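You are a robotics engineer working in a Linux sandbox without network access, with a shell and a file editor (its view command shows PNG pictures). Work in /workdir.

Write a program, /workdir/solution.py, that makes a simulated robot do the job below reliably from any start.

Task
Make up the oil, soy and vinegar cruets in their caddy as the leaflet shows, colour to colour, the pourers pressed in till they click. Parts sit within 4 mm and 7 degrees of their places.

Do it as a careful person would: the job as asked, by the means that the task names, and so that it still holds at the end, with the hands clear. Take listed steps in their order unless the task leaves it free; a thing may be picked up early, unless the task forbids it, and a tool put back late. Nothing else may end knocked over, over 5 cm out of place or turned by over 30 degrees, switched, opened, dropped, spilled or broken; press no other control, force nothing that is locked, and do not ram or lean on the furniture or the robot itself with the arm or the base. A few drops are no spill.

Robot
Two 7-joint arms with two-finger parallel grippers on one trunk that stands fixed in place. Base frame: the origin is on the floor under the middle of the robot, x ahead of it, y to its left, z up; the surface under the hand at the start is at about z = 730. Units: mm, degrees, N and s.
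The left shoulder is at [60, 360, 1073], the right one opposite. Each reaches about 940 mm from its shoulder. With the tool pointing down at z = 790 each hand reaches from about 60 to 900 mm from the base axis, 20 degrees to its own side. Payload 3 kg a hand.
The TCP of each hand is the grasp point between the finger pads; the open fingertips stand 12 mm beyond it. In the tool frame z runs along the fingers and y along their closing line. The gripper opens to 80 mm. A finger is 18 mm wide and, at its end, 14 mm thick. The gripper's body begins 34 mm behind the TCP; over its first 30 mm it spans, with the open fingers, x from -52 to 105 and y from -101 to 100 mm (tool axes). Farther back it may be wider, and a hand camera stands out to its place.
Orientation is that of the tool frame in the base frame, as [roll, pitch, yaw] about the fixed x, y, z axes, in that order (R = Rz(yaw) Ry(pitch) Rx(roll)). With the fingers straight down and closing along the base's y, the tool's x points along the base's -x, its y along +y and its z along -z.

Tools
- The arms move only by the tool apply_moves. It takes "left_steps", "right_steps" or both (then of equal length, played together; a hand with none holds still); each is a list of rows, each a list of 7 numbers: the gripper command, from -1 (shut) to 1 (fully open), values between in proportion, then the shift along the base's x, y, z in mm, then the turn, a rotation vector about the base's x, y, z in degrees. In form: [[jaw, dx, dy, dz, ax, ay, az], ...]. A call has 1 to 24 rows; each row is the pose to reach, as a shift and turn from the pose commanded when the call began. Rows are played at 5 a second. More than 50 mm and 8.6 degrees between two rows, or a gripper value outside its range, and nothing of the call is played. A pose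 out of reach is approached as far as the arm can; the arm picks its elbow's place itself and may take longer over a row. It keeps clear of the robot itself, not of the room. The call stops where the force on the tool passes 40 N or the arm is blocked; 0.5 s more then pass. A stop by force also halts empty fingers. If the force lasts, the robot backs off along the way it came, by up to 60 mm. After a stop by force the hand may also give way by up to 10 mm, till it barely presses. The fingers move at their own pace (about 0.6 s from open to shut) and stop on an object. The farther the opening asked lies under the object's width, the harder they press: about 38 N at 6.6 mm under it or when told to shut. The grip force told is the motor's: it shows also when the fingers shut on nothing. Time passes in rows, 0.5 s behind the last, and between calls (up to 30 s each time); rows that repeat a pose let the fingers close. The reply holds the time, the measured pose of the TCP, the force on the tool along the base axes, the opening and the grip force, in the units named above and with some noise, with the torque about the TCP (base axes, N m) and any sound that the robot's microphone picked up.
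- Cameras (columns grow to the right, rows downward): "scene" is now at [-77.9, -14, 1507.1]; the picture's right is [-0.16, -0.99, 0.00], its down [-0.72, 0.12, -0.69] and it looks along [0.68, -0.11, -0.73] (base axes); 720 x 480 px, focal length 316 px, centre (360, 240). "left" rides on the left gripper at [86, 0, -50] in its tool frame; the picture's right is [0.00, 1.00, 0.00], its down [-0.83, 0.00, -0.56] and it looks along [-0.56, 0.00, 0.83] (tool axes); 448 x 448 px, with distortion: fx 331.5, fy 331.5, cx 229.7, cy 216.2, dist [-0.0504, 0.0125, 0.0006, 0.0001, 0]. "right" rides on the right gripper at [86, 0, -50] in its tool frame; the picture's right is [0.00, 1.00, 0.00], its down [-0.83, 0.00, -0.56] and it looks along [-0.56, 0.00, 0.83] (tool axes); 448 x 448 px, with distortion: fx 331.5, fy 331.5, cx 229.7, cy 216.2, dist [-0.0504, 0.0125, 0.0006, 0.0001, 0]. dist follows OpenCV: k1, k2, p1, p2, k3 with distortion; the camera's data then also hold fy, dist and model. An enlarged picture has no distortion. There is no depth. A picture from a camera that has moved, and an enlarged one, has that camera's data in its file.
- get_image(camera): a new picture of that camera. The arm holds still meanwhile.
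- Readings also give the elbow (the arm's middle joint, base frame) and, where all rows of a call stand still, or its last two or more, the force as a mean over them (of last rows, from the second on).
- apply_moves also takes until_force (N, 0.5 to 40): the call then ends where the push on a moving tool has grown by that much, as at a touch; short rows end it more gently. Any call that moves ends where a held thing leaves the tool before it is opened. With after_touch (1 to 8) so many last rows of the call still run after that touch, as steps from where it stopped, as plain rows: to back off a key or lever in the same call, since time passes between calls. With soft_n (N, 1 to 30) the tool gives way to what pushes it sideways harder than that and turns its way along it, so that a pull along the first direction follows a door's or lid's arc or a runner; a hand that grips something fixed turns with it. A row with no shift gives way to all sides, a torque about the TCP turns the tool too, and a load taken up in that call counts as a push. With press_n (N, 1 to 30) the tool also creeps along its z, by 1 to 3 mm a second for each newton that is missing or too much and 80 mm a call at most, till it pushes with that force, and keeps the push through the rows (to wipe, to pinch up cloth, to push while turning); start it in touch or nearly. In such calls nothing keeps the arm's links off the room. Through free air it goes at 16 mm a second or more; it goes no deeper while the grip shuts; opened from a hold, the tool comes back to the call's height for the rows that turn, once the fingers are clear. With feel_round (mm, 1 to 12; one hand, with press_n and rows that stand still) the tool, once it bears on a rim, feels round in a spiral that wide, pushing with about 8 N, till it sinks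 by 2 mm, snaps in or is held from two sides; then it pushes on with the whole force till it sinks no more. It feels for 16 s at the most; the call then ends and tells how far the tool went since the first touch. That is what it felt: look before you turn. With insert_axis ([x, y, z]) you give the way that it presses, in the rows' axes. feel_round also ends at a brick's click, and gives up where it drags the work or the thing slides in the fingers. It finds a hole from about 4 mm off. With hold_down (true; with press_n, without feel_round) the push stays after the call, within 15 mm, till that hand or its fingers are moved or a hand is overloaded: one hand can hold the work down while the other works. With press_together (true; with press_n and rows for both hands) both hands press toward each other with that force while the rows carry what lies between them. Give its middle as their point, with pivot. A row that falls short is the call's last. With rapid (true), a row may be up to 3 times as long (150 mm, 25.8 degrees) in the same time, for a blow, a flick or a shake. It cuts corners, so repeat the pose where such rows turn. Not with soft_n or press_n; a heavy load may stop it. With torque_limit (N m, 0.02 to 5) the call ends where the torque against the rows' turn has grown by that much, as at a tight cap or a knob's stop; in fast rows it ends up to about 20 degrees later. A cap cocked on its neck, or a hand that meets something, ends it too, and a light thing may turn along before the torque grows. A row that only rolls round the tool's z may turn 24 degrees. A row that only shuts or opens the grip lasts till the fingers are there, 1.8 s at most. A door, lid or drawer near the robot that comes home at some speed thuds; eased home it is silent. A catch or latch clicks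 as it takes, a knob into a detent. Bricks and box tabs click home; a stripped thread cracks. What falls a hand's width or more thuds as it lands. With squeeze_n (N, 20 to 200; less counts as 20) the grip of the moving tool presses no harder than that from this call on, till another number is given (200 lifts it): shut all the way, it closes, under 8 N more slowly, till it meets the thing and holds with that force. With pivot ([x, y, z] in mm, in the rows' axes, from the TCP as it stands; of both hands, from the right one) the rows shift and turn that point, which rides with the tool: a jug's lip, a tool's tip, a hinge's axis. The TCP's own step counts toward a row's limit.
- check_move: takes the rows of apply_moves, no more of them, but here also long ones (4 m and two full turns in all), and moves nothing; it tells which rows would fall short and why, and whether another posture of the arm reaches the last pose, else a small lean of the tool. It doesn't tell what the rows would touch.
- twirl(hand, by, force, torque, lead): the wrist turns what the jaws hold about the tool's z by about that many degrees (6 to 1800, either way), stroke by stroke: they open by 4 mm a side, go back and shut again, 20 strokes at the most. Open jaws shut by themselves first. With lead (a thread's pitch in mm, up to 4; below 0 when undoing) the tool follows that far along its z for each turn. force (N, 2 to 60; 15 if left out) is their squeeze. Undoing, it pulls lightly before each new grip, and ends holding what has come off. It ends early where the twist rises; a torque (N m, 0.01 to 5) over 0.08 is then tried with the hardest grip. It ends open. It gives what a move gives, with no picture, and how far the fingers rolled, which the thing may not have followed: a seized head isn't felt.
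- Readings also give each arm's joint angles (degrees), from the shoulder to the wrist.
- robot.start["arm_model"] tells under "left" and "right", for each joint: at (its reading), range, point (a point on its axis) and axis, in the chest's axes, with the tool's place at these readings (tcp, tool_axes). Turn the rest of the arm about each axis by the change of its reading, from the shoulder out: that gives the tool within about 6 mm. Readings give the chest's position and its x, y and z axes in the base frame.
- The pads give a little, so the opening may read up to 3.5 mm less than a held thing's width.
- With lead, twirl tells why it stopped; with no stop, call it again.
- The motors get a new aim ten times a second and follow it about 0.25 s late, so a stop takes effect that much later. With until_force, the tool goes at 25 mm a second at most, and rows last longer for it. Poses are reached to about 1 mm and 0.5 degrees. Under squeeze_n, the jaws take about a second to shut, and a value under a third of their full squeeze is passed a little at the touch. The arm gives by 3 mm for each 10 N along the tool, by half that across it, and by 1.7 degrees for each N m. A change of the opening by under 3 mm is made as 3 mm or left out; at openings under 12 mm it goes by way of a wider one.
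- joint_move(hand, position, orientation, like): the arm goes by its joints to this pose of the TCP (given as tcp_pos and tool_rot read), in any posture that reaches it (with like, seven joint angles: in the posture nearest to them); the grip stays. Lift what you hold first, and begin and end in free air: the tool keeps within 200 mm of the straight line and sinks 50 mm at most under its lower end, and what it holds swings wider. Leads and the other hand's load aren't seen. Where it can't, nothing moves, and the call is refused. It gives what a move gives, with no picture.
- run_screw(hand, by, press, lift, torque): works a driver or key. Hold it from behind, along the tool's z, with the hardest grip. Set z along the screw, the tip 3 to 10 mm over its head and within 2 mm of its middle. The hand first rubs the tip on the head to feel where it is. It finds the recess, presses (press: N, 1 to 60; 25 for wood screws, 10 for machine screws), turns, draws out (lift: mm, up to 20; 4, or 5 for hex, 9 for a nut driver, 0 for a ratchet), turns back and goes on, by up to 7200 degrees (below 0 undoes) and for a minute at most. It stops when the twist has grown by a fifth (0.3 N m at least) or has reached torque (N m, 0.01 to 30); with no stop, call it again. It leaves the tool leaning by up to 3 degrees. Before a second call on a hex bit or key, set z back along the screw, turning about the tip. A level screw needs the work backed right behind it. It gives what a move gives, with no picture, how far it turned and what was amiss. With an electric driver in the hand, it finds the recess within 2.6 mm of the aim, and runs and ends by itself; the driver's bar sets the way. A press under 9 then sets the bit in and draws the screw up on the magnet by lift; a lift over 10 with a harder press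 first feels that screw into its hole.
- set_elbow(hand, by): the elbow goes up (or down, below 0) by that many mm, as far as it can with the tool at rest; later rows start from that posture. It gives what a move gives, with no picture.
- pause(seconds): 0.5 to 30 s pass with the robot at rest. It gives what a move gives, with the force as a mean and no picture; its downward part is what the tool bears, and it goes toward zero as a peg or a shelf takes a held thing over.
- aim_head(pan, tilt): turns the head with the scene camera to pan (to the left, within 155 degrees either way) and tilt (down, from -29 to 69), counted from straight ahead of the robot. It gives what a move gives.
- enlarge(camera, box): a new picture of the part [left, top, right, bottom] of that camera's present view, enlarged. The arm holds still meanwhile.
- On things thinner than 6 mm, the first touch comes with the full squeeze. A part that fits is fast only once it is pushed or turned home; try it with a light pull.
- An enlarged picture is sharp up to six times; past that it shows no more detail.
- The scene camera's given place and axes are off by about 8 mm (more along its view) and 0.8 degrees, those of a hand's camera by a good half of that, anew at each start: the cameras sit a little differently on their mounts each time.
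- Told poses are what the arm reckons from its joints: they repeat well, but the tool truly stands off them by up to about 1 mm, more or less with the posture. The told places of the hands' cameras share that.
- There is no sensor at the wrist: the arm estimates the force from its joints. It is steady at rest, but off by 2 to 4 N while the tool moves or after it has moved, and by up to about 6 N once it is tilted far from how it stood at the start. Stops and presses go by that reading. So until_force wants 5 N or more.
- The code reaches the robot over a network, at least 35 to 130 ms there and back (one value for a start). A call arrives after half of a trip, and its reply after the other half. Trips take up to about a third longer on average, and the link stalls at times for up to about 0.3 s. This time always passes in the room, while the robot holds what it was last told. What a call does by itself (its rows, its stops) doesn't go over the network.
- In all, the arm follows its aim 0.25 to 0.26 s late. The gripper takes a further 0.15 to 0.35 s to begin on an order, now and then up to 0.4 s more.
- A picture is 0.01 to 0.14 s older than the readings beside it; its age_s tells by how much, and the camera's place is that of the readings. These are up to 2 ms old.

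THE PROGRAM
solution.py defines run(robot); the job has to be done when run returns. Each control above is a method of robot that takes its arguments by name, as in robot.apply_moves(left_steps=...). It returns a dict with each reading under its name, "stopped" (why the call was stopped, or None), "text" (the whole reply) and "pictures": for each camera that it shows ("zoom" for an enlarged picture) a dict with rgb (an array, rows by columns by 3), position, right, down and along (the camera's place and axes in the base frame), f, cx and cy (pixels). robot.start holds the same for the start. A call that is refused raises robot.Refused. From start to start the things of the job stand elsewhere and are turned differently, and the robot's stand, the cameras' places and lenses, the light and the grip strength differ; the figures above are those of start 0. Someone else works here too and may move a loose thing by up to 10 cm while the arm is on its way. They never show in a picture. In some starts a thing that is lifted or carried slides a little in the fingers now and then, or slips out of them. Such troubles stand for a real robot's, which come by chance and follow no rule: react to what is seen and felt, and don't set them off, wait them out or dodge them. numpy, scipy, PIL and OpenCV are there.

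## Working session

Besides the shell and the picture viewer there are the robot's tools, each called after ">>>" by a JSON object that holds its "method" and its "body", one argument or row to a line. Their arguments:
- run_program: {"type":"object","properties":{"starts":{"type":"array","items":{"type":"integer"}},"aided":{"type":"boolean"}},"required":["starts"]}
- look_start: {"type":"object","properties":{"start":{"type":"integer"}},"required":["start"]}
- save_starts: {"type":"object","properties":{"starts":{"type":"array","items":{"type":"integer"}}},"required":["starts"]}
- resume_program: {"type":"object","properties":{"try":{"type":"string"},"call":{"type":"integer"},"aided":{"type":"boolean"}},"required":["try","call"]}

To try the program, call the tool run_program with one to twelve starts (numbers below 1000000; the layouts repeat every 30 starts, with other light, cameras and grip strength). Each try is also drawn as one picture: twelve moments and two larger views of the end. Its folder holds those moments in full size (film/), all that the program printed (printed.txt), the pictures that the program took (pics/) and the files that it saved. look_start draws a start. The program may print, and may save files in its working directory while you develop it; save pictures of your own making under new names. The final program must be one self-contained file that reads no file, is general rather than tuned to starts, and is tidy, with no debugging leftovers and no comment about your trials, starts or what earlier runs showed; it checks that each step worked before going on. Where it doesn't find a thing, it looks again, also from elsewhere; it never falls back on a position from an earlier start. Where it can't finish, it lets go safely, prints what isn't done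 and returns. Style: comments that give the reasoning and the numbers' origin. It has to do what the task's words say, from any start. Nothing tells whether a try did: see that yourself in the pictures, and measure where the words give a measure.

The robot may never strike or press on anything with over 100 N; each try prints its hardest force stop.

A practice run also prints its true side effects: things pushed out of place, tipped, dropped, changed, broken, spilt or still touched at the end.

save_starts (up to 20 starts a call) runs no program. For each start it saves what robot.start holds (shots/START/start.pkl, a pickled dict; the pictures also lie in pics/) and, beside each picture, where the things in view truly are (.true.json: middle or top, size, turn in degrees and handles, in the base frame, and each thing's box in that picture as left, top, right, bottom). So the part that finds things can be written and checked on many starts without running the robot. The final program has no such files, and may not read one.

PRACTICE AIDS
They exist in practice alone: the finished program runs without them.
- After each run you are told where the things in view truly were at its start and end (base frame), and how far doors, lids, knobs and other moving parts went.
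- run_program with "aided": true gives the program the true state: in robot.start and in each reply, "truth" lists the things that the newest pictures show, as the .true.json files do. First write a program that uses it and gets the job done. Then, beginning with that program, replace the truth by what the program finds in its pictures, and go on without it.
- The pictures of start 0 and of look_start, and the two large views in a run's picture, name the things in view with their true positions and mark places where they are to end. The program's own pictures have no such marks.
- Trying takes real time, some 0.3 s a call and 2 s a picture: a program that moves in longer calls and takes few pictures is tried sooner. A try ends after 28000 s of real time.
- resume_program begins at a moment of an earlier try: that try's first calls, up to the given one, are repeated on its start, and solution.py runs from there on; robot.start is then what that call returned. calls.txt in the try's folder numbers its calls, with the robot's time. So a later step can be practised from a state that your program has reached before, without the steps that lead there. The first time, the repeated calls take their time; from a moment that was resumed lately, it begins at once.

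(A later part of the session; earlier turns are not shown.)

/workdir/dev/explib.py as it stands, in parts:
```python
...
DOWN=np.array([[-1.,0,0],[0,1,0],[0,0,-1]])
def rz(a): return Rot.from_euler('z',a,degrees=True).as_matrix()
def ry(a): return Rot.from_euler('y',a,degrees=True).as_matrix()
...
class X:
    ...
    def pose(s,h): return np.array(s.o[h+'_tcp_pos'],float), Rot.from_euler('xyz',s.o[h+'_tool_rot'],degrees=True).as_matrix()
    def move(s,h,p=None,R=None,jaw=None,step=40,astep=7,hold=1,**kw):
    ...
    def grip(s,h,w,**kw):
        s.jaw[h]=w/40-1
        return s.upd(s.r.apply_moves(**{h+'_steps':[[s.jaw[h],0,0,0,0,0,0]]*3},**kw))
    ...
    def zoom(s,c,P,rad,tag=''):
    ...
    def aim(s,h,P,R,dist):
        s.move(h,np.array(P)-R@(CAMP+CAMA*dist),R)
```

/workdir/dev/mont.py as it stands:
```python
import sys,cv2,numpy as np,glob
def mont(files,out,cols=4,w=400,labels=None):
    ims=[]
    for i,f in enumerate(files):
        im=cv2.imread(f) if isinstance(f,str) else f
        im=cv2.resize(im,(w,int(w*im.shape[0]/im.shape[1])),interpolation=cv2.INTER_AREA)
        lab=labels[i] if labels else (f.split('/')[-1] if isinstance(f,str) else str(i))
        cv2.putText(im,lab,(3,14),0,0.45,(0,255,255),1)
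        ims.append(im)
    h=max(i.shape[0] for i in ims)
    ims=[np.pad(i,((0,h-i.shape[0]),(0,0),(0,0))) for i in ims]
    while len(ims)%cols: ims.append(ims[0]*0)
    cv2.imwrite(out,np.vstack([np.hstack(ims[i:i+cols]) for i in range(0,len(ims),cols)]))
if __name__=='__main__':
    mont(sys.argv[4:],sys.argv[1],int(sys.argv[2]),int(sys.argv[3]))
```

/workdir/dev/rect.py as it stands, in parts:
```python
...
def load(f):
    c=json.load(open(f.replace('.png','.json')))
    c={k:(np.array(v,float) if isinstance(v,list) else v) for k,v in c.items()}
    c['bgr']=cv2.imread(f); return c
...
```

View /tmp/m.png

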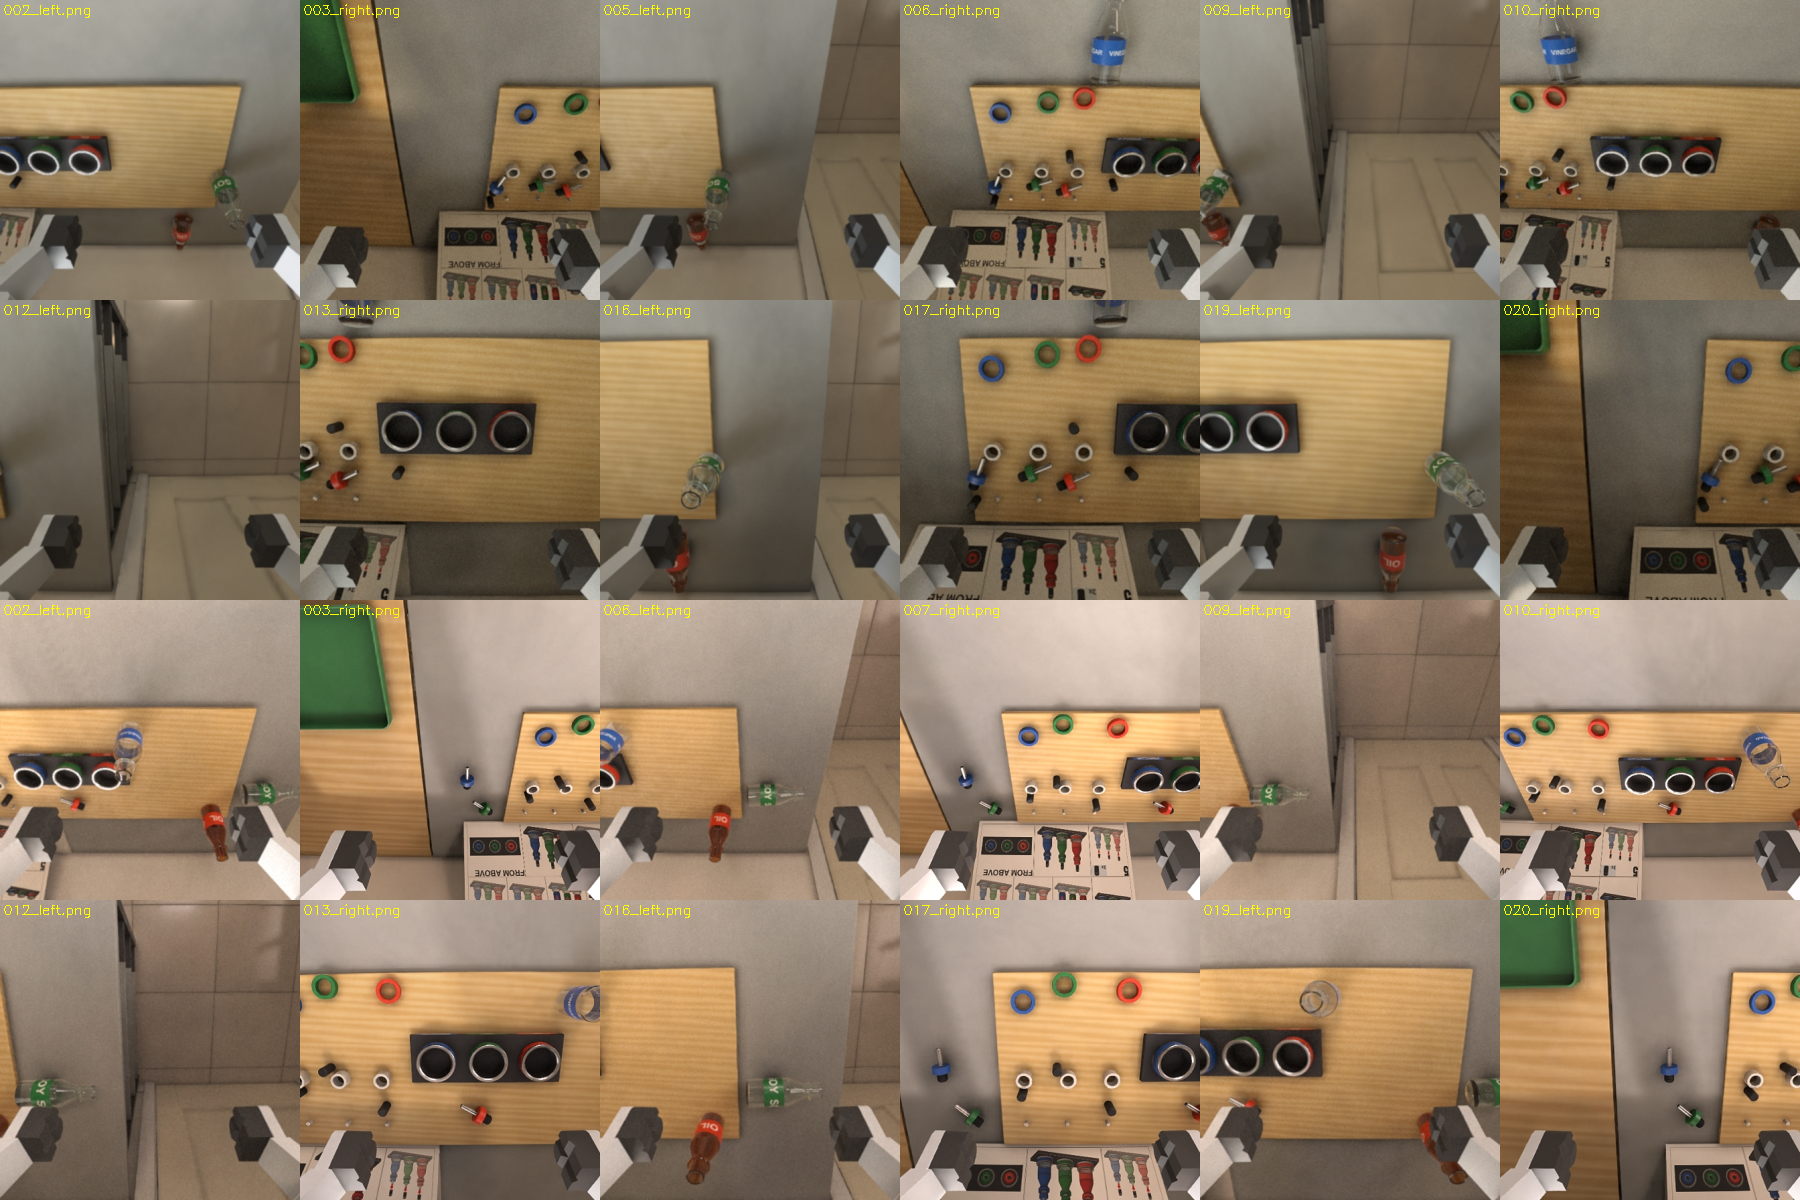

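```bash
cd /workdir; cat > dev/e4.py <<'E'
def run(robot):
    x=X(robot)
    x.move('left',[400,450,1050],DOWN)
    def views(tag,P,rad,specs,h='right'):
        for yaw,t,dist in specs:
            R=rz(yaw)@ry(t)@DOWN
            x.aim(h,P,R,dist); x.move(h,hold=1)
            x.zoom(h,P,rad,tag)
    x.move('right',[550,-200,1000],DOWN)
    views('well',[703,-55,775],48,[(0,0,230),(60,0,230),(100,0,230),(30,-25,300),(-40,0,230),(20,20,230),(20,0,350)])
    views('caddy',[703,30,775],150,[(20,0,380)])
    views('ring',[556,-254,748],30,[(0,0,220),(-70,0,220),(-140,0,220),(70,0,220),(0,25,200),(0,-20,260)])
    views('pourer',[695,-293,759],42,[(0,0,220),(-55,0,220),(35,20,200),(35,0,220),(120,0,220),(35,-20,260)])
    views('lcap',[702,-388,738],24,[(0,0,220),(-90,0,220),(-90,-20,260),(0,25,220),(90,0,220),(90,-20,260)])
    views('cap',[774,-212,757],24,[(0,0,220),(-50,0,220),(60,0,220),(20,-20,260)])
    views('fix',[780,-230,750],110,[(0,0,300),(50,0,300),(-30,0,300)])
    x.move('right',[400,-450,1050],DOWN)
    views('soy',[753,269,812],80,[(0,-20,330),(-50,0,330),(-20,0,330)],'left')
    views('vin',[647,358,812],80,[(0,-20,330),(60,0,330),(-60,0,330)],'left')
    x.move('left',[400,450,1050],DOWN)
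    x.grip('left',80); x.zoom('left',x.pose('left')[0]+[0,45,0],22,'pad')
E
cat dev/explib.py dev/e4.py > solution.py
```

```text
(no output)
```

>>> {"method": "run_program", "body": {
  "starts": [8]
}}

```text
start 8: the program ran to its end; ended at 154 s after 123 calls; force stops 0; side effects: none; picture: runs/008_start8/film.png
truly, at the start (base frame, mm): oil cruet middle [791.0, 420.0, 812.0], turned -170.0 degrees; drip ring middle [571.0, 134.0, 748.0], turned -127.0 degrees; dust cap middle [800.0, 77.0, 757.0], turned 132.0 degrees; soy cruet middle [753.0, 269.0, 812.0], turned 78.0 degrees; drip ring middle [556.0, -254.0, 748.0], turned -36.0 degrees; dust cap middle [774.0, -212.0, 757.0], turned 114.0 degrees; vinegar cruet middle [647.0, 358.0, 812.0], turned 71.0 degrees; drip ring middle [578.0, -343.0, 748.0], turned -117.0 degrees; dust cap middle [702.0, -388.0, 738.0], turned -180.0 degrees; pourer middle [834.0, -108.0, 759.0], turned -119.0 degrees; pourer middle [708.0, -148.0, 759.0], turned -67.0 degrees; pourer middle [695.0, -293.0, 759.0], turned 125.0 degrees; bottle caddy middle [703.0, 30.0, 762.0], turned -90.0 degrees; long bamboo board middle [723.0, 30.0, 745.0], turned -90.0 degrees
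truly, at the end (base frame, mm): oil cruet middle [791.0, 420.0, 812.0], turned -170.0 degrees; drip ring middle [571.0, 134.0, 748.0], turned -127.0 degrees; dust cap middle [800.0, 77.0, 757.0], turned 132.0 degrees; soy cruet middle [753.0, 269.0, 812.0], turned 78.0 degrees; drip ring middle [556.0, -254.0, 748.0], turned -36.0 degrees; dust cap middle [774.0, -212.0, 757.0], turned 114.0 degrees; vinegar cruet middle [647.0, 358.0, 812.0], turned 71.0 degrees; drip ring middle [578.0, -343.0, 748.0], turned -117.0 degrees; dust cap middle [702.0, -388.0, 738.0], turned -180.0 degrees; pourer middle [834.0, -108.0, 759.0], turned -119.0 degrees; pourer middle [708.0, -148.0, 759.0], turned -67.0 degrees; pourer middle [695.0, -293.0, 759.0], turned 125.0 degrees; green tray middle [473.0, -735.0, 745.0], turned -90.0 degrees
short right [ 543.32942322 -288.8121236   880.37217708] [ 580.7 -233.8  880. ] e arm can: row 3 (row 3: joint 7 at its end (1 is at the shoulder); short by 5.0 mm and 9.0 degrees)
right joints allow a turn about the tool's z of: [0.0, -330.0]
chest position: [-0.1, -0.1, 1073.1]
chest axes: [[1.0, 0.0001, 0.0], [-0.0001, 1.0, 0.0], [0.0, 0.0, 1.0]]
head pan, tilt: [-0.2, 43.5]
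```

```bash
mkdir -p /workdir/dev/src; cd /workdir; cat > dev/src/a_shapes.py <<'E'
import cv2
import numpy as np
from scipy.spatial.transform import Rotation

UP = np.array([0.0, 0.0, 1.0])
DOWN = np.diag([-1.0, 1.0, -1.0])    # tool axes with the fingers down and the camera facing ahead
TABLE = 730.0                        # height of the table top


def unit(v):
    return v / np.maximum(np.linalg.norm(v, axis=-1, keepdims=True), 1e-12)


def turn(vector):
    """Rotation matrix of a rotation vector in degrees."""
    return Rotation.from_rotvec(vector, degrees=True).as_matrix()


def turn_of(matrix):
    return Rotation.from_matrix(matrix).as_rotvec(degrees=True)


def heading(yaw):
    yaw = np.radians(yaw)
    return np.stack([np.cos(yaw), np.sin(yaw), 0 * yaw], -1)


def angle(a, b):
    return np.degrees(np.arccos(np.clip(np.sum(unit(a) * unit(b), -1), -1, 1)))


def across(axis):
    """Two unit vectors square to the axis and to each other."""
    a = unit(np.cross(axis, UP if abs(axis[2]) < 0.9 else [1.0, 0, 0]))
    return a, np.cross(axis, a)


# ---------------------------------------------------------------- the kit

CLEAR, GLASS, WHITE, STEEL, BLACK, COLOUR = range(6)    # paints, the most telling one last


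class Shape:
    """A turned part, as corners (radius, height over its foot, paint of the next stretch)."""

    def __init__(self, name, *corners):
        self.name = name
        self.r, self.h, paint = np.array(corners, float).T
        self.paint = paint[:-1].astype(int)
        self.length, self.radius = self.h.max(), self.r.max()
        rise = np.diff(self.h)
        self.rise = np.where(abs(rise) < 1e-3, 1e-3, rise)    # a flat face is a very blunt cone
        self.slope = np.diff(self.r) / self.rise


CRUET = Shape('cruet', (0, 0, GLASS), (23.5, 0, GLASS), (25.7, 2.5, GLASS), (25.7, 27, COLOUR), (25.7, 66, GLASS),
              (25.7, 74, GLASS), (13.3, 108, GLASS), (13.3, 115, GLASS), (17.5, 115, GLASS), (17.5, 118.5, GLASS),
              (13.3, 118.5, GLASS), (13.3, 139, GLASS), (12, 140, GLASS), (0, 140, GLASS))
RING = Shape('ring', (13.8, 1.5, COLOUR), (15.3, 0, COLOUR), (19.6, 0, COLOUR), (20.4, 0.8, COLOUR), (20.4, 11.2, COLOUR),
             (19.6, 12, COLOUR), (15.3, 12, COLOUR), (13.8, 10.5, COLOUR), (13.8, 1.5, COLOUR))
POURER = Shape('pourer', (0, 0, BLACK), (6.5, 0, BLACK), (9.0, 3.5, BLACK), (9.0, 20, COLOUR), (15.6, 20, COLOUR),
               (16.4, 20.8, COLOUR), (16.4, 32.2, COLOUR), (15.6, 33, COLOUR), (4.2, 33, STEEL), (4.2, 62, STEEL),
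               (2.7, 64, STEEL), (0, 64, STEEL))
CAP = Shape('cap', (0, 0, BLACK), (7.8, 0, BLACK), (8.4, 0.6, BLACK), (8.4, 29, BLACK), (6.4, 31, BLACK), (0, 31, BLACK))
WELL = Shape('well', (44, 0, BLACK), (44, 10, BLACK), (35, 10, BLACK), (35, 20, COLOUR), (35, 34, STEEL), (35, 39, STEEL), (34, 40, STEEL),
             (31, 40, STEEL), (28.3, 36, BLACK), (28.3, 6, BLACK), (0, 6, BLACK))
SLEEVE = Shape('sleeve', (15, 0, WHITE), (15, 18, WHITE), (14, 19, WHITE), (10.5, 19, WHITE), (9.5, 18, WHITE),
               (9.5, 0, WHITE))
PEG = Shape('peg', (4, 0, WHITE), (4, 11, WHITE), (3, 12, WHITE), (0, 12, WHITE))


class Thing:
    """A shape at a place: foot is the middle of its lower end, axis points to its upper end."""

    def __init__(self, shape, colour, foot, axis=UP):
        self.shape, self.colour = shape, colour
        self.foot, self.axis = np.array(foot, float), unit(np.array(axis, float))

    def __str__(self):
        return f'{self.colour} {self.shape.name}'

    def at(self, height):
        return self.foot + np.multiply.outer(height, self.axis)

    @property
    def middle(self):
        return self.at(self.shape.length / 2)

    @property
    def tilt(self):
        return angle(self.axis, UP)

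    def moved(self, shift=0.0, rotation=np.eye(3)):
        return Thing(self.shape, self.colour, rotation @ self.foot + shift, rotation @ self.axis)

    def cast(self, eye, rays):
        """Distance along each unit ray to the first hit (inf for a miss) and the paint there."""
        s = self.shape
        height, climb = (eye - self.foot) @ self.axis, (rays @ self.axis)[:, None]
        out, drift = eye - self.foot - height * self.axis, rays - climb * self.axis
        radius, growth = s.r[:-1] + s.slope * (height - s.h[:-1]), s.slope * climb
        a = (drift ** 2).sum(1)[:, None] - growth ** 2 + 1e-12
        b = (drift @ out)[:, None] - radius * growth
        square = b * b - a * (out @ out - radius ** 2)
        root = np.sqrt(np.maximum(square, 0))
        best = np.full(a.shape, np.inf)
        for t in ((root - b) / a, (-root - b) / a):
            share = (height + t * climb - s.h[:-1]) / s.rise
            best = np.where((square > 0) & (share >= 0) & (share <= 1) & (t > 0) & (t < best), t, best)
        far = best.min(1)
        return far, np.where(np.isfinite(far), s.paint[best.argmin(1)], CLEAR)

    def outline(self, eye, spacing):
        """Points where the eye sees two paints meet, with the direction across the sight line
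        that leaves the more telling paint, that paint and the other one."""
        s = self.shape
        a, b = across(self.axis)
        points, tangents = [], []
        for r, h in set(zip(s.r, s.h)):
            count = int(2 * np.pi * r / spacing)
            phi = (np.arange(count)[:, None] + 0.5) * 2 * np.pi / max(count, 1)
            points.append(self.at(h) + r * (np.cos(phi) * a + np.sin(phi) * b))
            tangents.append(np.cos(phi) * b - np.sin(phi) * a)
        local = np.array([a, b, self.axis]) @ (eye - self.foot)
        for r, h, rise, slope in zip(s.r, s.h, s.rise, s.slope):    # the two grazing lines of each cone
            grazing = (r + slope * (local[2] - h)) / max(np.hypot(*local[:2]), 1e-6)
            count = int(abs(rise) / spacing)
            if count and abs(grazing) < 1:
                up = (np.arange(count) + 0.5) * rise / count
                for phi in np.arctan2(local[1], local[0]) + np.array([-1, 1]) * np.arccos(grazing):
                    side = np.cos(phi) * a + np.sin(phi) * b
                    points.append(self.at(h + up) + np.outer(r + slope * up, side))
                    tangents.append(np.tile(self.axis + slope * side, (count, 1)))
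        points = np.vstack(points)
        normals = unit(np.cross(points - eye, np.vstack(tangents)))
        reach = np.linalg.norm(points - eye, axis=1)
        far, paint = self.cast(eye, unit(np.vstack([points - 0.04 * normals, points + 0.04 * normals]) - eye))
        (near, beyond), (one, other) = far.reshape(2, -1), paint.reshape(2, -1)
        keep = (one != other) & (abs(np.minimum(near, beyond) - reach) < 2.0)
        normals = np.where((one > other)[:, None], normals, -normals)
        return points[keep], normals[keep], np.maximum(one, other)[keep], np.minimum(one, other)[keep]
E
cat > dev/src/b_view.py <<'E'


# ---------------------------------------------------------------- pictures

def finger_boxes(width):
    """The fingers as boxes (lower and upper corner, tool frame), measured with the other hand's camera."""
    boxes = []
    for inner, outer, half, back, front in ((0, 15, 9, -8, 12), (6, 21, 10, -15, -6), (11, 26.5, 10.5, -36, -14)):
        boxes.append([[-half, width / 2 + inner, back], [half, width / 2 + outer, front]])
        boxes.append([[-half, -width / 2 - outer, back], [half, -width / 2 - inner, front]])
    return np.array(boxes, float)


class Mount:
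    """How a hand camera sits off its told place: a shift and a turn, in the camera's axes."""

    def __init__(self):
        self.shift, self.turn = np.zeros(3), np.zeros(3)


class View:
    """An undistorted picture, with the pose and opening of the hand that took it."""

    def __init__(self, picture, mount, tcp, tool, width, held=None):
        self.mount, self.tcp, self.tool, self.width, self.held = mount, tcp, tool, width, held
        self.f, self.centre = picture['f'], np.array([picture['cx'], picture['cy']]) - 0.5
        self.told_eye = np.array(picture['position'], float)
        self.told_axes = Rotation.from_matrix([picture[k] for k in ('right', 'down', 'along')]).as_matrix()
        rgb = np.ascontiguousarray(picture['rgb'], np.uint8)
        if 'dist' in picture:
            lens = np.array([[self.f, 0, self.centre[0]], [0, picture['fy'], self.centre[1]], [0, 0, 1]])
            plain = lens.copy()
            plain[1, 1] = self.f
            maps = cv2.initUndistortRectifyMap(lens, np.array(picture['dist'], float), None, plain,
                                               rgb.shape[1::-1], cv2.CV_32FC1)
            rgb = cv2.remap(rgb, *maps, cv2.INTER_CUBIC, borderMode=cv2.BORDER_REPLICATE)
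        self.rgb = rgb
        self.size = np.array(rgb.shape[1::-1])

    @property
    def eye(self):
        return self.told_eye + self.mount.shift @ self.told_axes

    @property
    def axes(self):
        return turn(self.mount.turn).T @ self.told_axes

    def project(self, points):
        local = (points - self.eye) @ self.axes.T
        return self.centre + self.f * local[..., :2] / np.maximum(local[..., 2:], 1.0)

    def rays(self, pixels):
        flat = (pixels - self.centre) / self.f
        return unit(np.concatenate([flat, np.ones_like(flat[..., :1])], -1) @ self.axes)

    def on_level(self, pixels, z):
        rays = self.rays(pixels)
        return self.eye + rays * (z - self.eye[2]) / np.minimum(rays[..., 2:], -1e-3)

    def scale(self, point):
        """Millimetres a pixel, at the point."""
        return max((point - self.eye) @ self.axes[2], 1.0) / self.f

    def sample(self, image, pixels):
        shape = pixels.shape[:-1]
        flat = pixels.reshape(shape[0], -1, 2).astype(np.float32)
        values = cv2.remap(image, flat, None, cv2.INTER_LINEAR, borderMode=cv2.BORDER_REPLICATE)
        return values.reshape(shape + image.shape[2:])

    def shows(self, points, things=(), margin=2.0):
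        """Which points are in the frame and hidden neither by the fingers nor by one of the things."""
        eye = self.eye
        pixels = self.project(points)
        seen = ((pixels > 3) & (pixels < self.size - 4)).all(1)
        reach = np.linalg.norm(points - eye, axis=1)
        rays = (points - eye) / reach[:, None]
        start, slopes = (eye - self.tcp) @ self.tool, rays @ self.tool + 1e-9
        for low, high in finger_boxes(self.width):
            ends = (np.array([low - margin, high + margin]) - start)[:, None] / slopes
            enter, leave = ends.min(0).max(1), ends.max(0).min(1)
            seen &= (enter > leave) | (enter > reach)
        for thing in things:
            offset = thing.middle - eye
            if (np.linalg.norm(np.cross(rays, offset), axis=1) < thing.shape.radius + thing.shape.length / 2).any():
                seen &= thing.cast(eye, rays)[0] > reach - 1.0
        return seen


def tint(rgb, colour):
    """How far pixels lean to a paint, as log ratios, which shade and exposure leave alone.
    Over 0.5 is that colour; bamboo, grey and black stay under 0.15."""
    r, g, b = np.moveaxis(np.log(rgb + 10.0), -1, 0)
    if colour == 'red':
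        return 1.1 * (r - g) - 0.2 * np.maximum(g - b, 0) - 0.22
    if colour == 'green':
        return 1.5 * np.minimum(g - r, g - b + 0.15)
    return np.minimum(b - r - 0.1, 2 * (b - g))


def contrast(inner, outer, paint, other, colour):
    """0 to 1: how much the colours on the two sides of an edge look like the two paints."""
    darker = np.log((outer.max(-1) + 8.0) / (inner.max(-1) + 8.0))
    paint, other = (p.reshape((-1,) + (1,) * (darker.ndim - 1)) for p in (paint, other))
    score = np.linalg.norm(outer - inner, axis=-1) / (0.25 * np.linalg.norm(outer + inner, axis=-1) / 2 + 8.0)
    score = np.where(paint == BLACK, (darker - 0.15) / 0.5, score)
    if colour != 'black':
        within, without = tint(inner, colour), tint(outer, colour)
        lean = np.minimum(within - without, within) / 0.35
        # Through the glass the label's far side shows dimmer, and the oil's glass is itself reddish.
        lean = np.where(other == GLASS, np.minimum(within / 0.35, np.maximum(lean, -darker / 0.4)), lean)
        score = np.where(paint == COLOUR, lean, score)
    return np.clip(score, 0, 1)


def find_edges(view, thing, reach, others=()):
    """Looks across the thing's outline, up to reach mm either way, for the picture's own edges.
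    Gives the outline's points and normals, the offsets found (mm), their weights and the paints."""
    scale = view.scale(thing.middle)
    points, normals, paint, other = thing.outline(view.eye, max(thing.shape.radius / 12, 1.2 * scale))
    if len(points):
        keep = view.shows(points, others)
        points, normals, paint, other = points[keep], normals[keep], paint[keep], other[keep]
    if not len(points):
        return points, normals, np.zeros(0), np.zeros(0), paint
    step = max(0.5 * scale, reach / 24)
    side = max(2, int(round(max(1.5 * scale, 0.4) / step)))    # the paints are read just past the blur
    count = int(np.ceil(reach / step))
    offsets = np.arange(-count - side, count + side + 1) * step
    along = np.cross(normals, unit(points - view.eye)) * max(0.6 * scale, 0.25)
    line = points[:, None] + offsets[:, None] * normals[:, None]
    image = cv2.GaussianBlur(view.rgb.astype(np.float32), (0, 0), max(0.5, 0.6 * step / scale))
    colours = sum(view.sample(image, view.project(line + k * along[:, None])) for k in (-1, 0, 1)) / 3
    fits = contrast(colours[:, :-2 * side], colours[:, 2 * side:], paint, other, thing.colour)
    sharp = np.linalg.norm(colours[:, 2:] - colours[:, :-2], axis=-1)[:, side - 1:colours.shape[1] - side - 1]
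    offsets = offsets[side:-side]
    rows = np.arange(len(points))
    peak = np.pad((sharp[:, 1:-1] >= sharp[:, :-2]) & (sharp[:, 1:-1] >= sharp[:, 2:]), ((0, 0), (1, 1)))
    merit = peak * fits * sharp ** 0.3 * np.exp(-(offsets / reach) ** 2)
    best = np.clip(merit.argmax(1), 1, len(offsets) - 2)
    before, top, after = (sharp[rows, best + k] for k in (-1, 0, 1))
    between = np.clip(0.5 * (after - before) / np.maximum(2 * top - before - after, 1e-6), -0.5, 0.5)
    return points, normals, offsets[best] + between * step, fits[rows, best] * peak[rows, best], paint


TRUST = np.array([0, 0.3, 0.5, 0.3, 1.0, 1.0])    # by paint: glass and steel mirror their surroundings


def fit(things, views, reaches=(4, 2, 1), others=(), priors=None, mount=None, slack=0.3):
    """Moves the things, and the camera's mount if given, till their outlines lie on the views' edges.
    priors holds, for each thing, rows (direction, lever, target, sigma) that draw its point at height
    lever to target along direction. Each view may slide by about slack mm, as told poses do.
    Gives for each thing the share of its outline that was found."""
    first_view = 6 * len(things) + 6
    slides = np.zeros((len(views), 3))
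    total = first_view + slides.size
    for reach in np.repeat(reaches, 2):
        blocks = []
        for v, view in enumerate(views):
            for t, thing in enumerate(things):
                hiding = [*others, *things[:t], *things[t + 1:], *([view.held] if view.held else [])]
                scale = view.scale(thing.middle)
                points, normals, offsets, weights, paint = find_edges(
                    view, thing.moved(slides[v]), max(reach, 1.5 * scale), hiding)
                rows = np.zeros((len(points), total))
                rows[:, 6 * t:6 * t + 6] = np.hstack([normals, np.cross(points - thing.middle, normals)])
                rows[:, first_view + 3 * v:first_view + 3 * v + 3] = normals
                if view.mount is mount:
                    rows[:, first_view - 6:first_view] = -np.hstack(
                        [normals @ view.axes.T, np.cross(points - view.eye, normals) @ view.axes.T])
                sigma = np.full(len(points), 0.25 + 0.6 * scale)
                blocks.append((rows, offsets, weights, TRUST[paint], sigma, np.full(len(points), t)))
        rows, offsets, weights, trust, sigma, owner = (np.concatenate(part) for part in zip(*blocks))
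        # Light damping keeps what the outlines leave open; a mount is off by some 4 mm and 0.4 degrees.
        damping = np.r_[np.tile([0.02] * 3 + [12.0] * 3, len(things)), [1 / 4 ** 2] * 3, [np.radians(0.4) ** -2] * 3,
                        np.full(slides.size, slack ** -2)]
        matrix, vector = np.diag(damping), np.zeros(total)
        vector[first_view:] = -damping[first_view:] * slides.ravel()
        if mount:
            vector[first_view - 6:first_view] = -damping[first_view - 6:first_view] * np.r_[
                mount.shift, np.radians(mount.turn)]
        for t, thing in enumerate(things):
            for direction, lever, target, spread in (priors[t] if priors else ()):
                row = np.zeros(total)
                row[6 * t:6 * t + 6] = np.r_[direction, np.cross(thing.at(lever) - thing.middle, direction)]
                matrix += np.outer(row, row) / spread ** 2
                vector += row * (target - thing.at(lever) @ direction) / spread ** 2
        change = np.zeros(total)
        for share in (1.0, 0.5, 0.3, 0.2):
            agree = 1 / (1 + ((offsets - rows @ change) / np.maximum(share * reach, 0.8 * sigma)) ** 2) ** 2
            weighted = rows.T * (weights * trust * agree / sigma ** 2)
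            change = np.linalg.solve(matrix + weighted @ rows, vector + weighted @ offsets)
        for t, thing in enumerate(things):
            middle = thing.middle + change[6 * t:6 * t + 3]
            thing.axis = turn(np.degrees(change[6 * t + 3:6 * t + 6])) @ thing.axis
            thing.foot = middle - thing.axis * thing.shape.length / 2
        slides += change[first_view:].reshape(-1, 3)
        if mount:
            mount.shift = mount.shift + change[first_view - 6:first_view - 3]
            mount.turn = mount.turn + np.degrees(change[first_view - 3:first_view])
    found = weights * trust * (abs(offsets - rows @ change) < 1.5 * sigma)
    return [found[owner == t].sum() / max(trust[owner == t].sum(), 15.0) for t in range(len(things))]
E
cat > dev/dv.py <<'E'
# dev helpers: load sources and logged pictures
import glob,pickle,json,sys,os,time
for _f in sorted(glob.glob('/workdir/dev/src/*.py')): exec(compile(open(_f).read(),_f,'exec'))
np.set_printoptions(precision=2,suppress=True,linewidth=160)
def load_log(d,mounts=None):
    log=pickle.load(open(d+'/log.pkl','rb'))
    files=sorted(f for f in glob.glob(d+'/pics/*.png') if not os.path.basename(f).startswith('000'))
    mounts=mounts or {'left':Mount(),'right':Mount()}
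    out=[]
    for e,f in zip(log,files):
        h=e['cam']; p=dict(e['pic'],rgb=cv2.imread(f)[:,:,::-1]); o=e['o']
        v=View(p,mounts[h],np.array(o[h+'_tcp_pos']),Rotation.from_euler('xyz',o[h+'_tool_rot'],degrees=True).as_matrix(),o[h+'_width'])
        v.tag=e['tag']; v.hand=h; v.file=f; v.o=o; out.append(v)
    return out,mounts
def draw(view,things,reach=None,others=(),gain=1.0,k=1):
    im=cv2.resize((255*(view.rgb[:,:,::-1]/255.)**(1/gain)).astype(np.uint8),None,fx=k,fy=k,interpolation=cv2.INTER_CUBIC)
    for t in things:
        if reach:
            P,N,off,w,paint=find_edges(view,t,max(reach,1.5*view.scale(t.middle)),others)
            for q,ww in zip(view.project(P+off[:,None]*N),w):
                if ww>0.3: cv2.circle(im,tuple(((q+.5)*k*4-2).astype(int)),5,(255,0,255),-1,shift=2)
        else: P=t.outline(view.eye,max(1,1.5*view.scale(t.middle)))[0]
        for q in view.project(P): cv2.circle(im,tuple(((q+.5)*k*4-2).astype(int)),3,(255,255,0),-1,shift=2)
    return im
sys.path.insert(0,'/workdir/dev')
from mont import mont
def truth(s):
    th={}
    for c in ['scene','left','right']:
        for t in json.load(open(f'/workdir/shots/{s%30}/pics/000_{c}.true.json'))['things']: th[(t['name'],tuple(t['centre']))]=t
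    return list(th.values())
E
cat > /tmp/a.py <<'E'
exec(open('/workdir/dev/dv.py').read())
V,M=load_log('runs/008_start8')
sel=[v for v in V if v.tag in('well','caddy')][:8]+[v for v in V if v.tag=='lcap']+[v for v in V if v.tag in('fix',)][:1]+[V[-1]]
mont([draw(v,[],gain=1.7 if v.tag!='fix' else 1) for v in sel],'/tmp/m.png',4,380)
E
python3 /tmp/a.py
```

```text
(no output)
```

View /tmp/m.png

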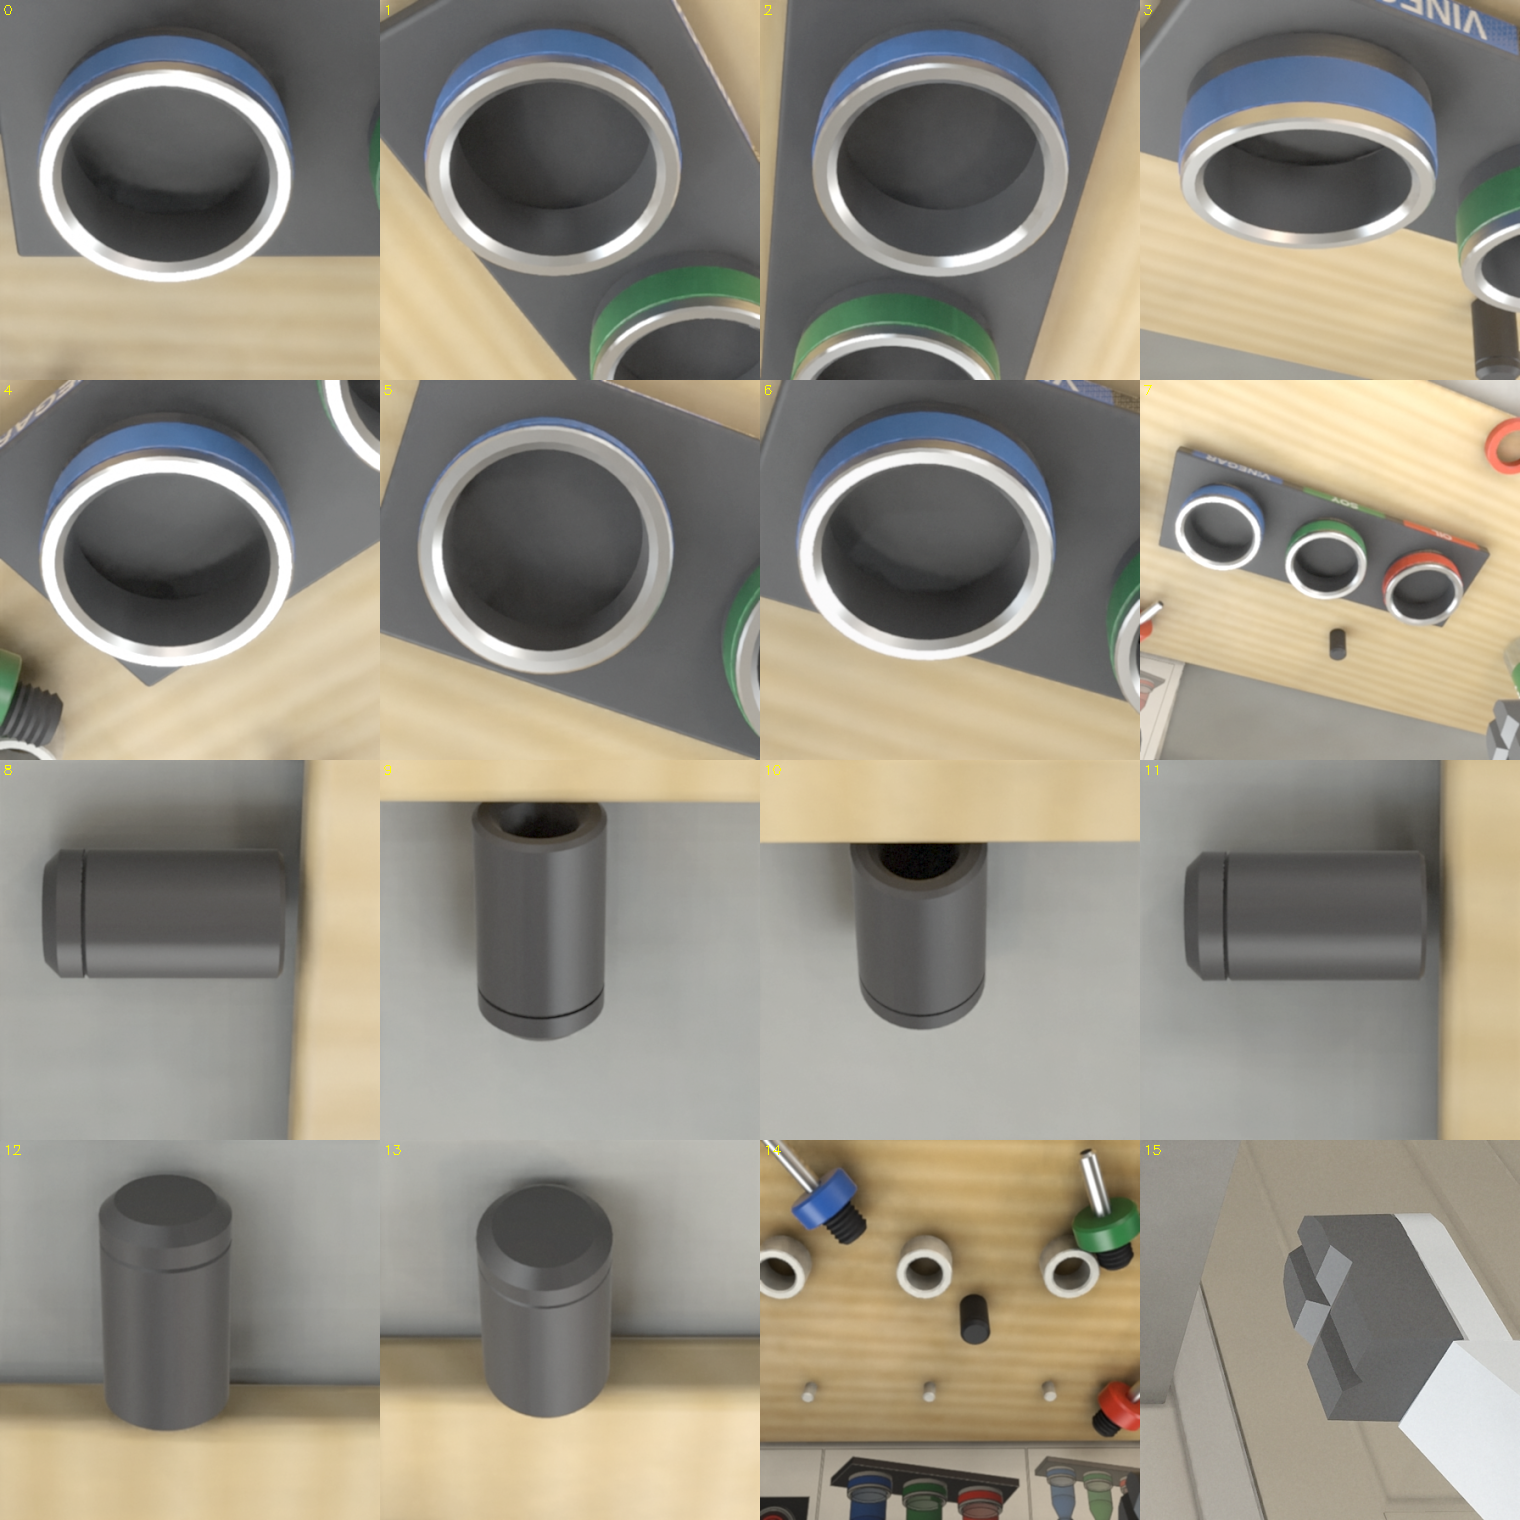

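```bash
cd /workdir; cat > dev/geom.py <<'E'
exec(open('/workdir/dev/dv.py').read())
def mk_well(p): ro,ri,top,ch,b0,b1,oc=p; return Shape('well',(44,0,BLACK),(44,10,BLACK),(ro,10,BLACK),(ro,b0,COLOUR),(ro,b1,STEEL),(ro,top-oc,STEEL),(ro-oc,top,STEEL),(ri+2.5,top,STEEL),(ri,top-ch,BLACK),(ri,10,BLACK),(0,10,BLACK))
def mk_ring(p): ro,ri,H,co,ci=p; return Shape('ring',(ri,ci,COLOUR),(ri+ci,0,COLOUR),(ro-co,0,COLOUR),(ro,co,COLOUR),(ro,H-co,COLOUR),(ro-co,H,COLOUR),(ri+ci,H,COLOUR),(ri,H-ci,COLOUR),(ri,ci,COLOUR))
def mk_pourer(p): rt,rs,hs,h0,rc,h1,c,rp,L,hc=p; return Shape('pourer',(0,0,BLACK),(rt,0,BLACK),(rs,hs,BLACK),(rs,h0,COLOUR),(rc-c,h0,COLOUR),(rc,h0+c,COLOUR),(rc,h1-c,COLOUR),(rc-c,h1,COLOUR),(rp,h1,STEEL),(rp,L-hc,STEEL),(rp-1.5,L,STEEL),(0,L,STEEL))
def mk_cap(p): r,L,c0,cr,ch=p; return Shape('cap',(0,0,BLACK),(r-c0,0,BLACK),(r,c0,BLACK),(r,L-ch,BLACK),(r-cr,L,BLACK),(0,L,BLACK))
def mk_cruet(p): rb,l0,l1,s0,s1,rn,b0,b1,rbd,L=p; return Shape('cruet',(0,0,GLASS),(rb-2.2,0,GLASS),(rb,2.5,GLASS),(rb,l0,COLOUR),(rb,l1,GLASS),(rb,s0,GLASS),(rn,s1,GLASS),(rn,b0,GLASS),(rbd,b0,GLASS),(rbd,b1,GLASS),(rn,b1,GLASS),(rn,L-1,GLASS),(rn-1.3,L,GLASS),(0,L,GLASS))
MK={'well':(mk_well,[33.5,27.3,40,2.5,19,35,1]),'ring':(mk_ring,[20.4,13.8,12,.8,1.5]),'pourer':(mk_pourer,[6.5,9,3.5,20,16.4,33,.8,4.2,64,2]),'cap':(mk_cap,[8.4,31,.6,2,2]),'cruet':(mk_cruet,[25.7,27,66,74,108,13.3,115,118.5,17.5,140])}
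par={k:np.array(v[1],float) for k,v in MK.items()}
V,M=load_log('runs/008_start8')
def lying(c,yaw,L): u=-heading(yaw); return np.array(c,float)-u*L/2,u
T={'well':('well','blue',[703,-55,742],UP),'ring':('ring','green',[556,-254,742],UP),'pourer':('pourer','blue',*lying([695,-293,758.5],125,64)),
   'lcap':('cap','black',[702,-388+15.5,738.4],[0,-1,0]),'cap':('cap','black',[774,-212,742],UP),'soy':('cruet','green',[753,269,742],UP),'vin':('cruet','blue',[647,358,742],UP)}
TH={k:Thing(MK[s][0](par[s]),c,f,u) for k,(s,c,f,u) in T.items()}
VV=[v for v in V if v.tag in TH]
idx={};n=0
for k in TH: idx[k]=n;n+=6
for k in M: idx[k]=n;n+=6
for k in par: idx['s'+k]=n;n+=len(par[k])
for i in range(len(VV)): idx[i]=n;n+=3
sl=np.zeros((len(VV),3))
for it,reach in enumerate([6,6,5,4,3,3,2,2,2,1.5,1.5,1,1,1,.7,.7]):
    R=[];O=[];W=[];own=[]
    for i,v in enumerate(VV):
        t=TH[v.tag]; s=t.shape; tm=t.moved(sl[i])
        P,N,off,w,paint=find_edges(v,tm,reach)
        if not len(P): continue
        J=np.zeros((len(P),n)); a=idx[v.tag]
        J[:,a:a+6]=np.hstack([N,np.cross(P-tm.foot,N)]); a=idx[v.hand]
        J[:,a:a+6]=-np.hstack([N@v.axes.T,np.cross(P-v.eye,N)@v.axes.T]); J[:,idx[i]:idx[i]+3]=N
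        h=(P-tm.foot)@tm.axis; rad=P-tm.at(h); r=np.linalg.norm(rad,axis=1); rad=unit(rad)
        A=np.c_[s.r,s.h]; d=np.diff(A,axis=0); q=np.c_[r,h][:,None]-A[:-1]; f=np.clip((q*d).sum(-1)/(d*d).sum(-1),0,1); j=np.linalg.norm(q-f[...,None]*d,axis=-1).argmin(1); f=f[np.arange(len(P)),j]
        if it>=3:
          for k in range(len(par[s.name])):
            p=par[s.name].copy();p[k]+=.01;s2=MK[s.name][0](p); dr=(s2.r-s.r)/.01; dh=(s2.h-s.h)/.01
            J[:,idx['s'+s.name]+k]=((1-f)*dr[j]+f*dr[j+1])*(rad*N).sum(1)+((1-f)*dh[j]+f*dh[j+1])*(N@tm.axis)
        if s.name=='well': w=w*(paint!=BLACK)+w*(paint==BLACK)*(r<40)
        R.append(J);O.append(off);W.append(w*TRUST[paint]);own+= [i]*len(P)
    R=np.vstack(R);O=np.concatenate(O);W=np.concatenate(W);own=np.array(own)
    D=np.full(n,1.0); b=np.zeros(n)
    for k,t in TH.items():
        a=idx[k]; D[a:a+3]=.01; D[a+3:a+6]=10
        if k not in('pourer','lcap'):
            D[a+2]=100; b[a+2]=100*(742-t.foot[2]); D[a+3:a+5]=1e7; b[a+3:a+5]=1e7*np.cross(t.axis,UP)[:2]
    for k,m in M.items():
        a=idx[k]; D[a:a+3]=1/16; D[a+3:a+6]=np.radians(.4)**-2; b[a:a+6]=-D[a:a+6]*np.r_[m.shift,np.radians(m.turn)]
    for i in range(len(VV)): a=idx[i]; D[a:a+3]=1/.3**2; b[a:a+3]=-sl[i]/.3**2
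    x=np.zeros(n)
    for sh in (1,.5,.3,.2):
        ag=1/(1+((O-R@x)/max(sh*reach,.2))**2)**2; WW=R.T*(W*ag/.3**2); x=np.linalg.solve(np.diag(D)+WW@R,b+WW@O)
    for k in par: par[k]+=x[idx['s'+k]:idx['s'+k]+len(par[k])]
    for k,t in TH.items():
        a=idx[k]; t.foot=t.foot+x[a:a+3]; t.axis=turn(np.degrees(x[a+3:a+6]))@t.axis; t.shape=MK[t.shape.name][0](par[t.shape.name])
    for k,m in M.items(): a=idx[k]; m.shift=m.shift+x[a:a+3]; m.turn=m.turn+np.degrees(x[a+3:a+6])
    for i in range(len(VV)): sl[i]+=x[idx[i]:idx[i]+3]
for k in par: print(k,par[k])
for k,t in TH.items(): print(k,t.foot,t.middle,t.axis)
for k,m in M.items(): print(k,m.shift,m.turn)
for i,v in enumerate(VV):
    e=(O-R@x)[own==i]; w=W[own==i]
    if len(e): print(v.tag,sl[i],len(e),'%.2f %.2f'%(w.mean(),np.median(abs(e[w>.2]))),end=' | ')
pickle.dump((M['left'].__dict__,M['right'].__dict__),open('/tmp/mount8.pkl','wb'))
mont([draw(v,[TH[v.tag].moved(sl[i])],1.0,gain=1.3) for i,v in enumerate(VV) if i in(0,3,7,12,13,15,18,19,20,25,29,32)],'/tmp/m.png',4,448)
E
time python3 dev/geom.py
```

```text
well [32.8  26.56 40.88  2.29 22.24 35.79  1.73]
ring [20.38 14.06 12.79  1.06  1.78]
pourer [ 6.5  13.51  3.5  17.78 14.9  35.02  1.71  1.26 64.2   0.98]
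cap [ 8.39 33.2   2.92  2.18  2.25]
cruet [ 27.09  28.37  65.82  73.7  109.4   12.99 115.54 120.06  17.66 139.68]
well [702.83 -56.77 742.  ] [702.83 -56.77 762.44] [0. 0. 1.]
ring [ 555.89 -253.07  742.04] [ 555.89 -253.07  748.43] [0. 0. 1.]
pourer [ 675.34 -267.36  767.84] [ 694.44 -293.07  770.07] [ 0.59 -0.8   0.07]
lcap [ 701.96 -369.22  739.18] [ 701.95 -385.82  739.17] [-0. -1. -0.]
cap [ 772.81 -210.9   741.83] [ 772.81 -210.9   758.43] [-0. -0.  1.]
soy [753.25 270.16 742.02] [753.25 270.16 811.86] [-0. -0.  1.]
vin [647.22 359.24 742.  ] [647.22 359.24 811.84] [-0.  0.  1.]
left [-0.75 -0.17 -8.21] [-0.12  0.18  0.27]
right [ 3.59  2.95 -6.98] [-0.58  0.26  0.02]
well [-0.07 -0.18  0.05] 156 0.54 0.05 | well [-0.02  0.09 -0.04] 155 0.62 0.06 | well [-0.15  0.05 -0.  ] 156 0.63 0.06 | well [-0.32  0.22 -0.16] 162 0.65 0.07 | well [-0.12 -0.11  0.03] 157 0.55 0.05 | well [ 0.43 -0.01 -0.11] 174 0.60 0.11 | well [ 0.24 -0.07  0.24] 159 0.63 0.07 | ring [0.01 0.35 0.  ] 123 0.99 0.02 | ring [-0.03 -0.14  0.14] 123 0.98 0.02 | ring [-0.31  0.07  0.19] 124 1.00 0.02 | ring [-0.26 -0.04  0.04] 123 0.99 0.02 | ring [ 0.72 -0.04 -0.04] 124 0.92 0.03 | ring [-0.12 -0.2   0.03] 136 0.97 0.05 | pourer [ 0.02 -0.16  0.01] 195 0.07 0.21 | pourer [ 0.   -0.02  0.02] 192 0.13 0.05 | pourer [-0.2   0.08 -0.03] 202 0.15 0.13 | pourer [-0.06 -0.08 -0.08] 178 0.13 0.24 | pourer [0.21 0.18 0.06] 196 0.15 0.08 | pourer [ 0.03 -0.01  0.02] 219 0.11 0.28 | lcap [-0.02  0.23  0.06] 156 0.65 0.03 | lcap [ 0.05 -0.06  0.04] 166 0.70 0.03 | lcap [-0.16  0.17 -0.11] 158 0.65 0.04 | lcap [ 0.51 -0.02  0.23] 157 0.67 0.03 | lcap [-0.15 -0.14 -0.1 ] 167 0.61 0.04 | lcap [-0.22 -0.18 -0.12] 158 0.51 0.05 | cap [-0.18  0.19 -0.26] 159 1.00 0.01 | cap [ 0.36  0.43 -0.22] 157 1.00 0.02 | cap [ 0.48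 -0.54 -0.3 ] 157 0.96 0.02 | cap [-0.66 -0.09 -0.74] 164 1.00 0.03 | soy [0.41 0.01 0.41] 246 0.36 0.10 | soy [-0.21  0.08 -0.11] 160 0.41 0.11 | soy [-0.21 -0.08 -0.09] 161 0.39 0.07 | vin [0.28 0.   0.3 ] 248 0.32 0.10 | vin [-0.28 -0.22 -0.16] 162 0.32 0.10 | vin [ 0.01  0.21 -0.12] 162 0.33 0.05 | 
real	0m3.486s
user	0m5.602s
sys	0m0.140s
```

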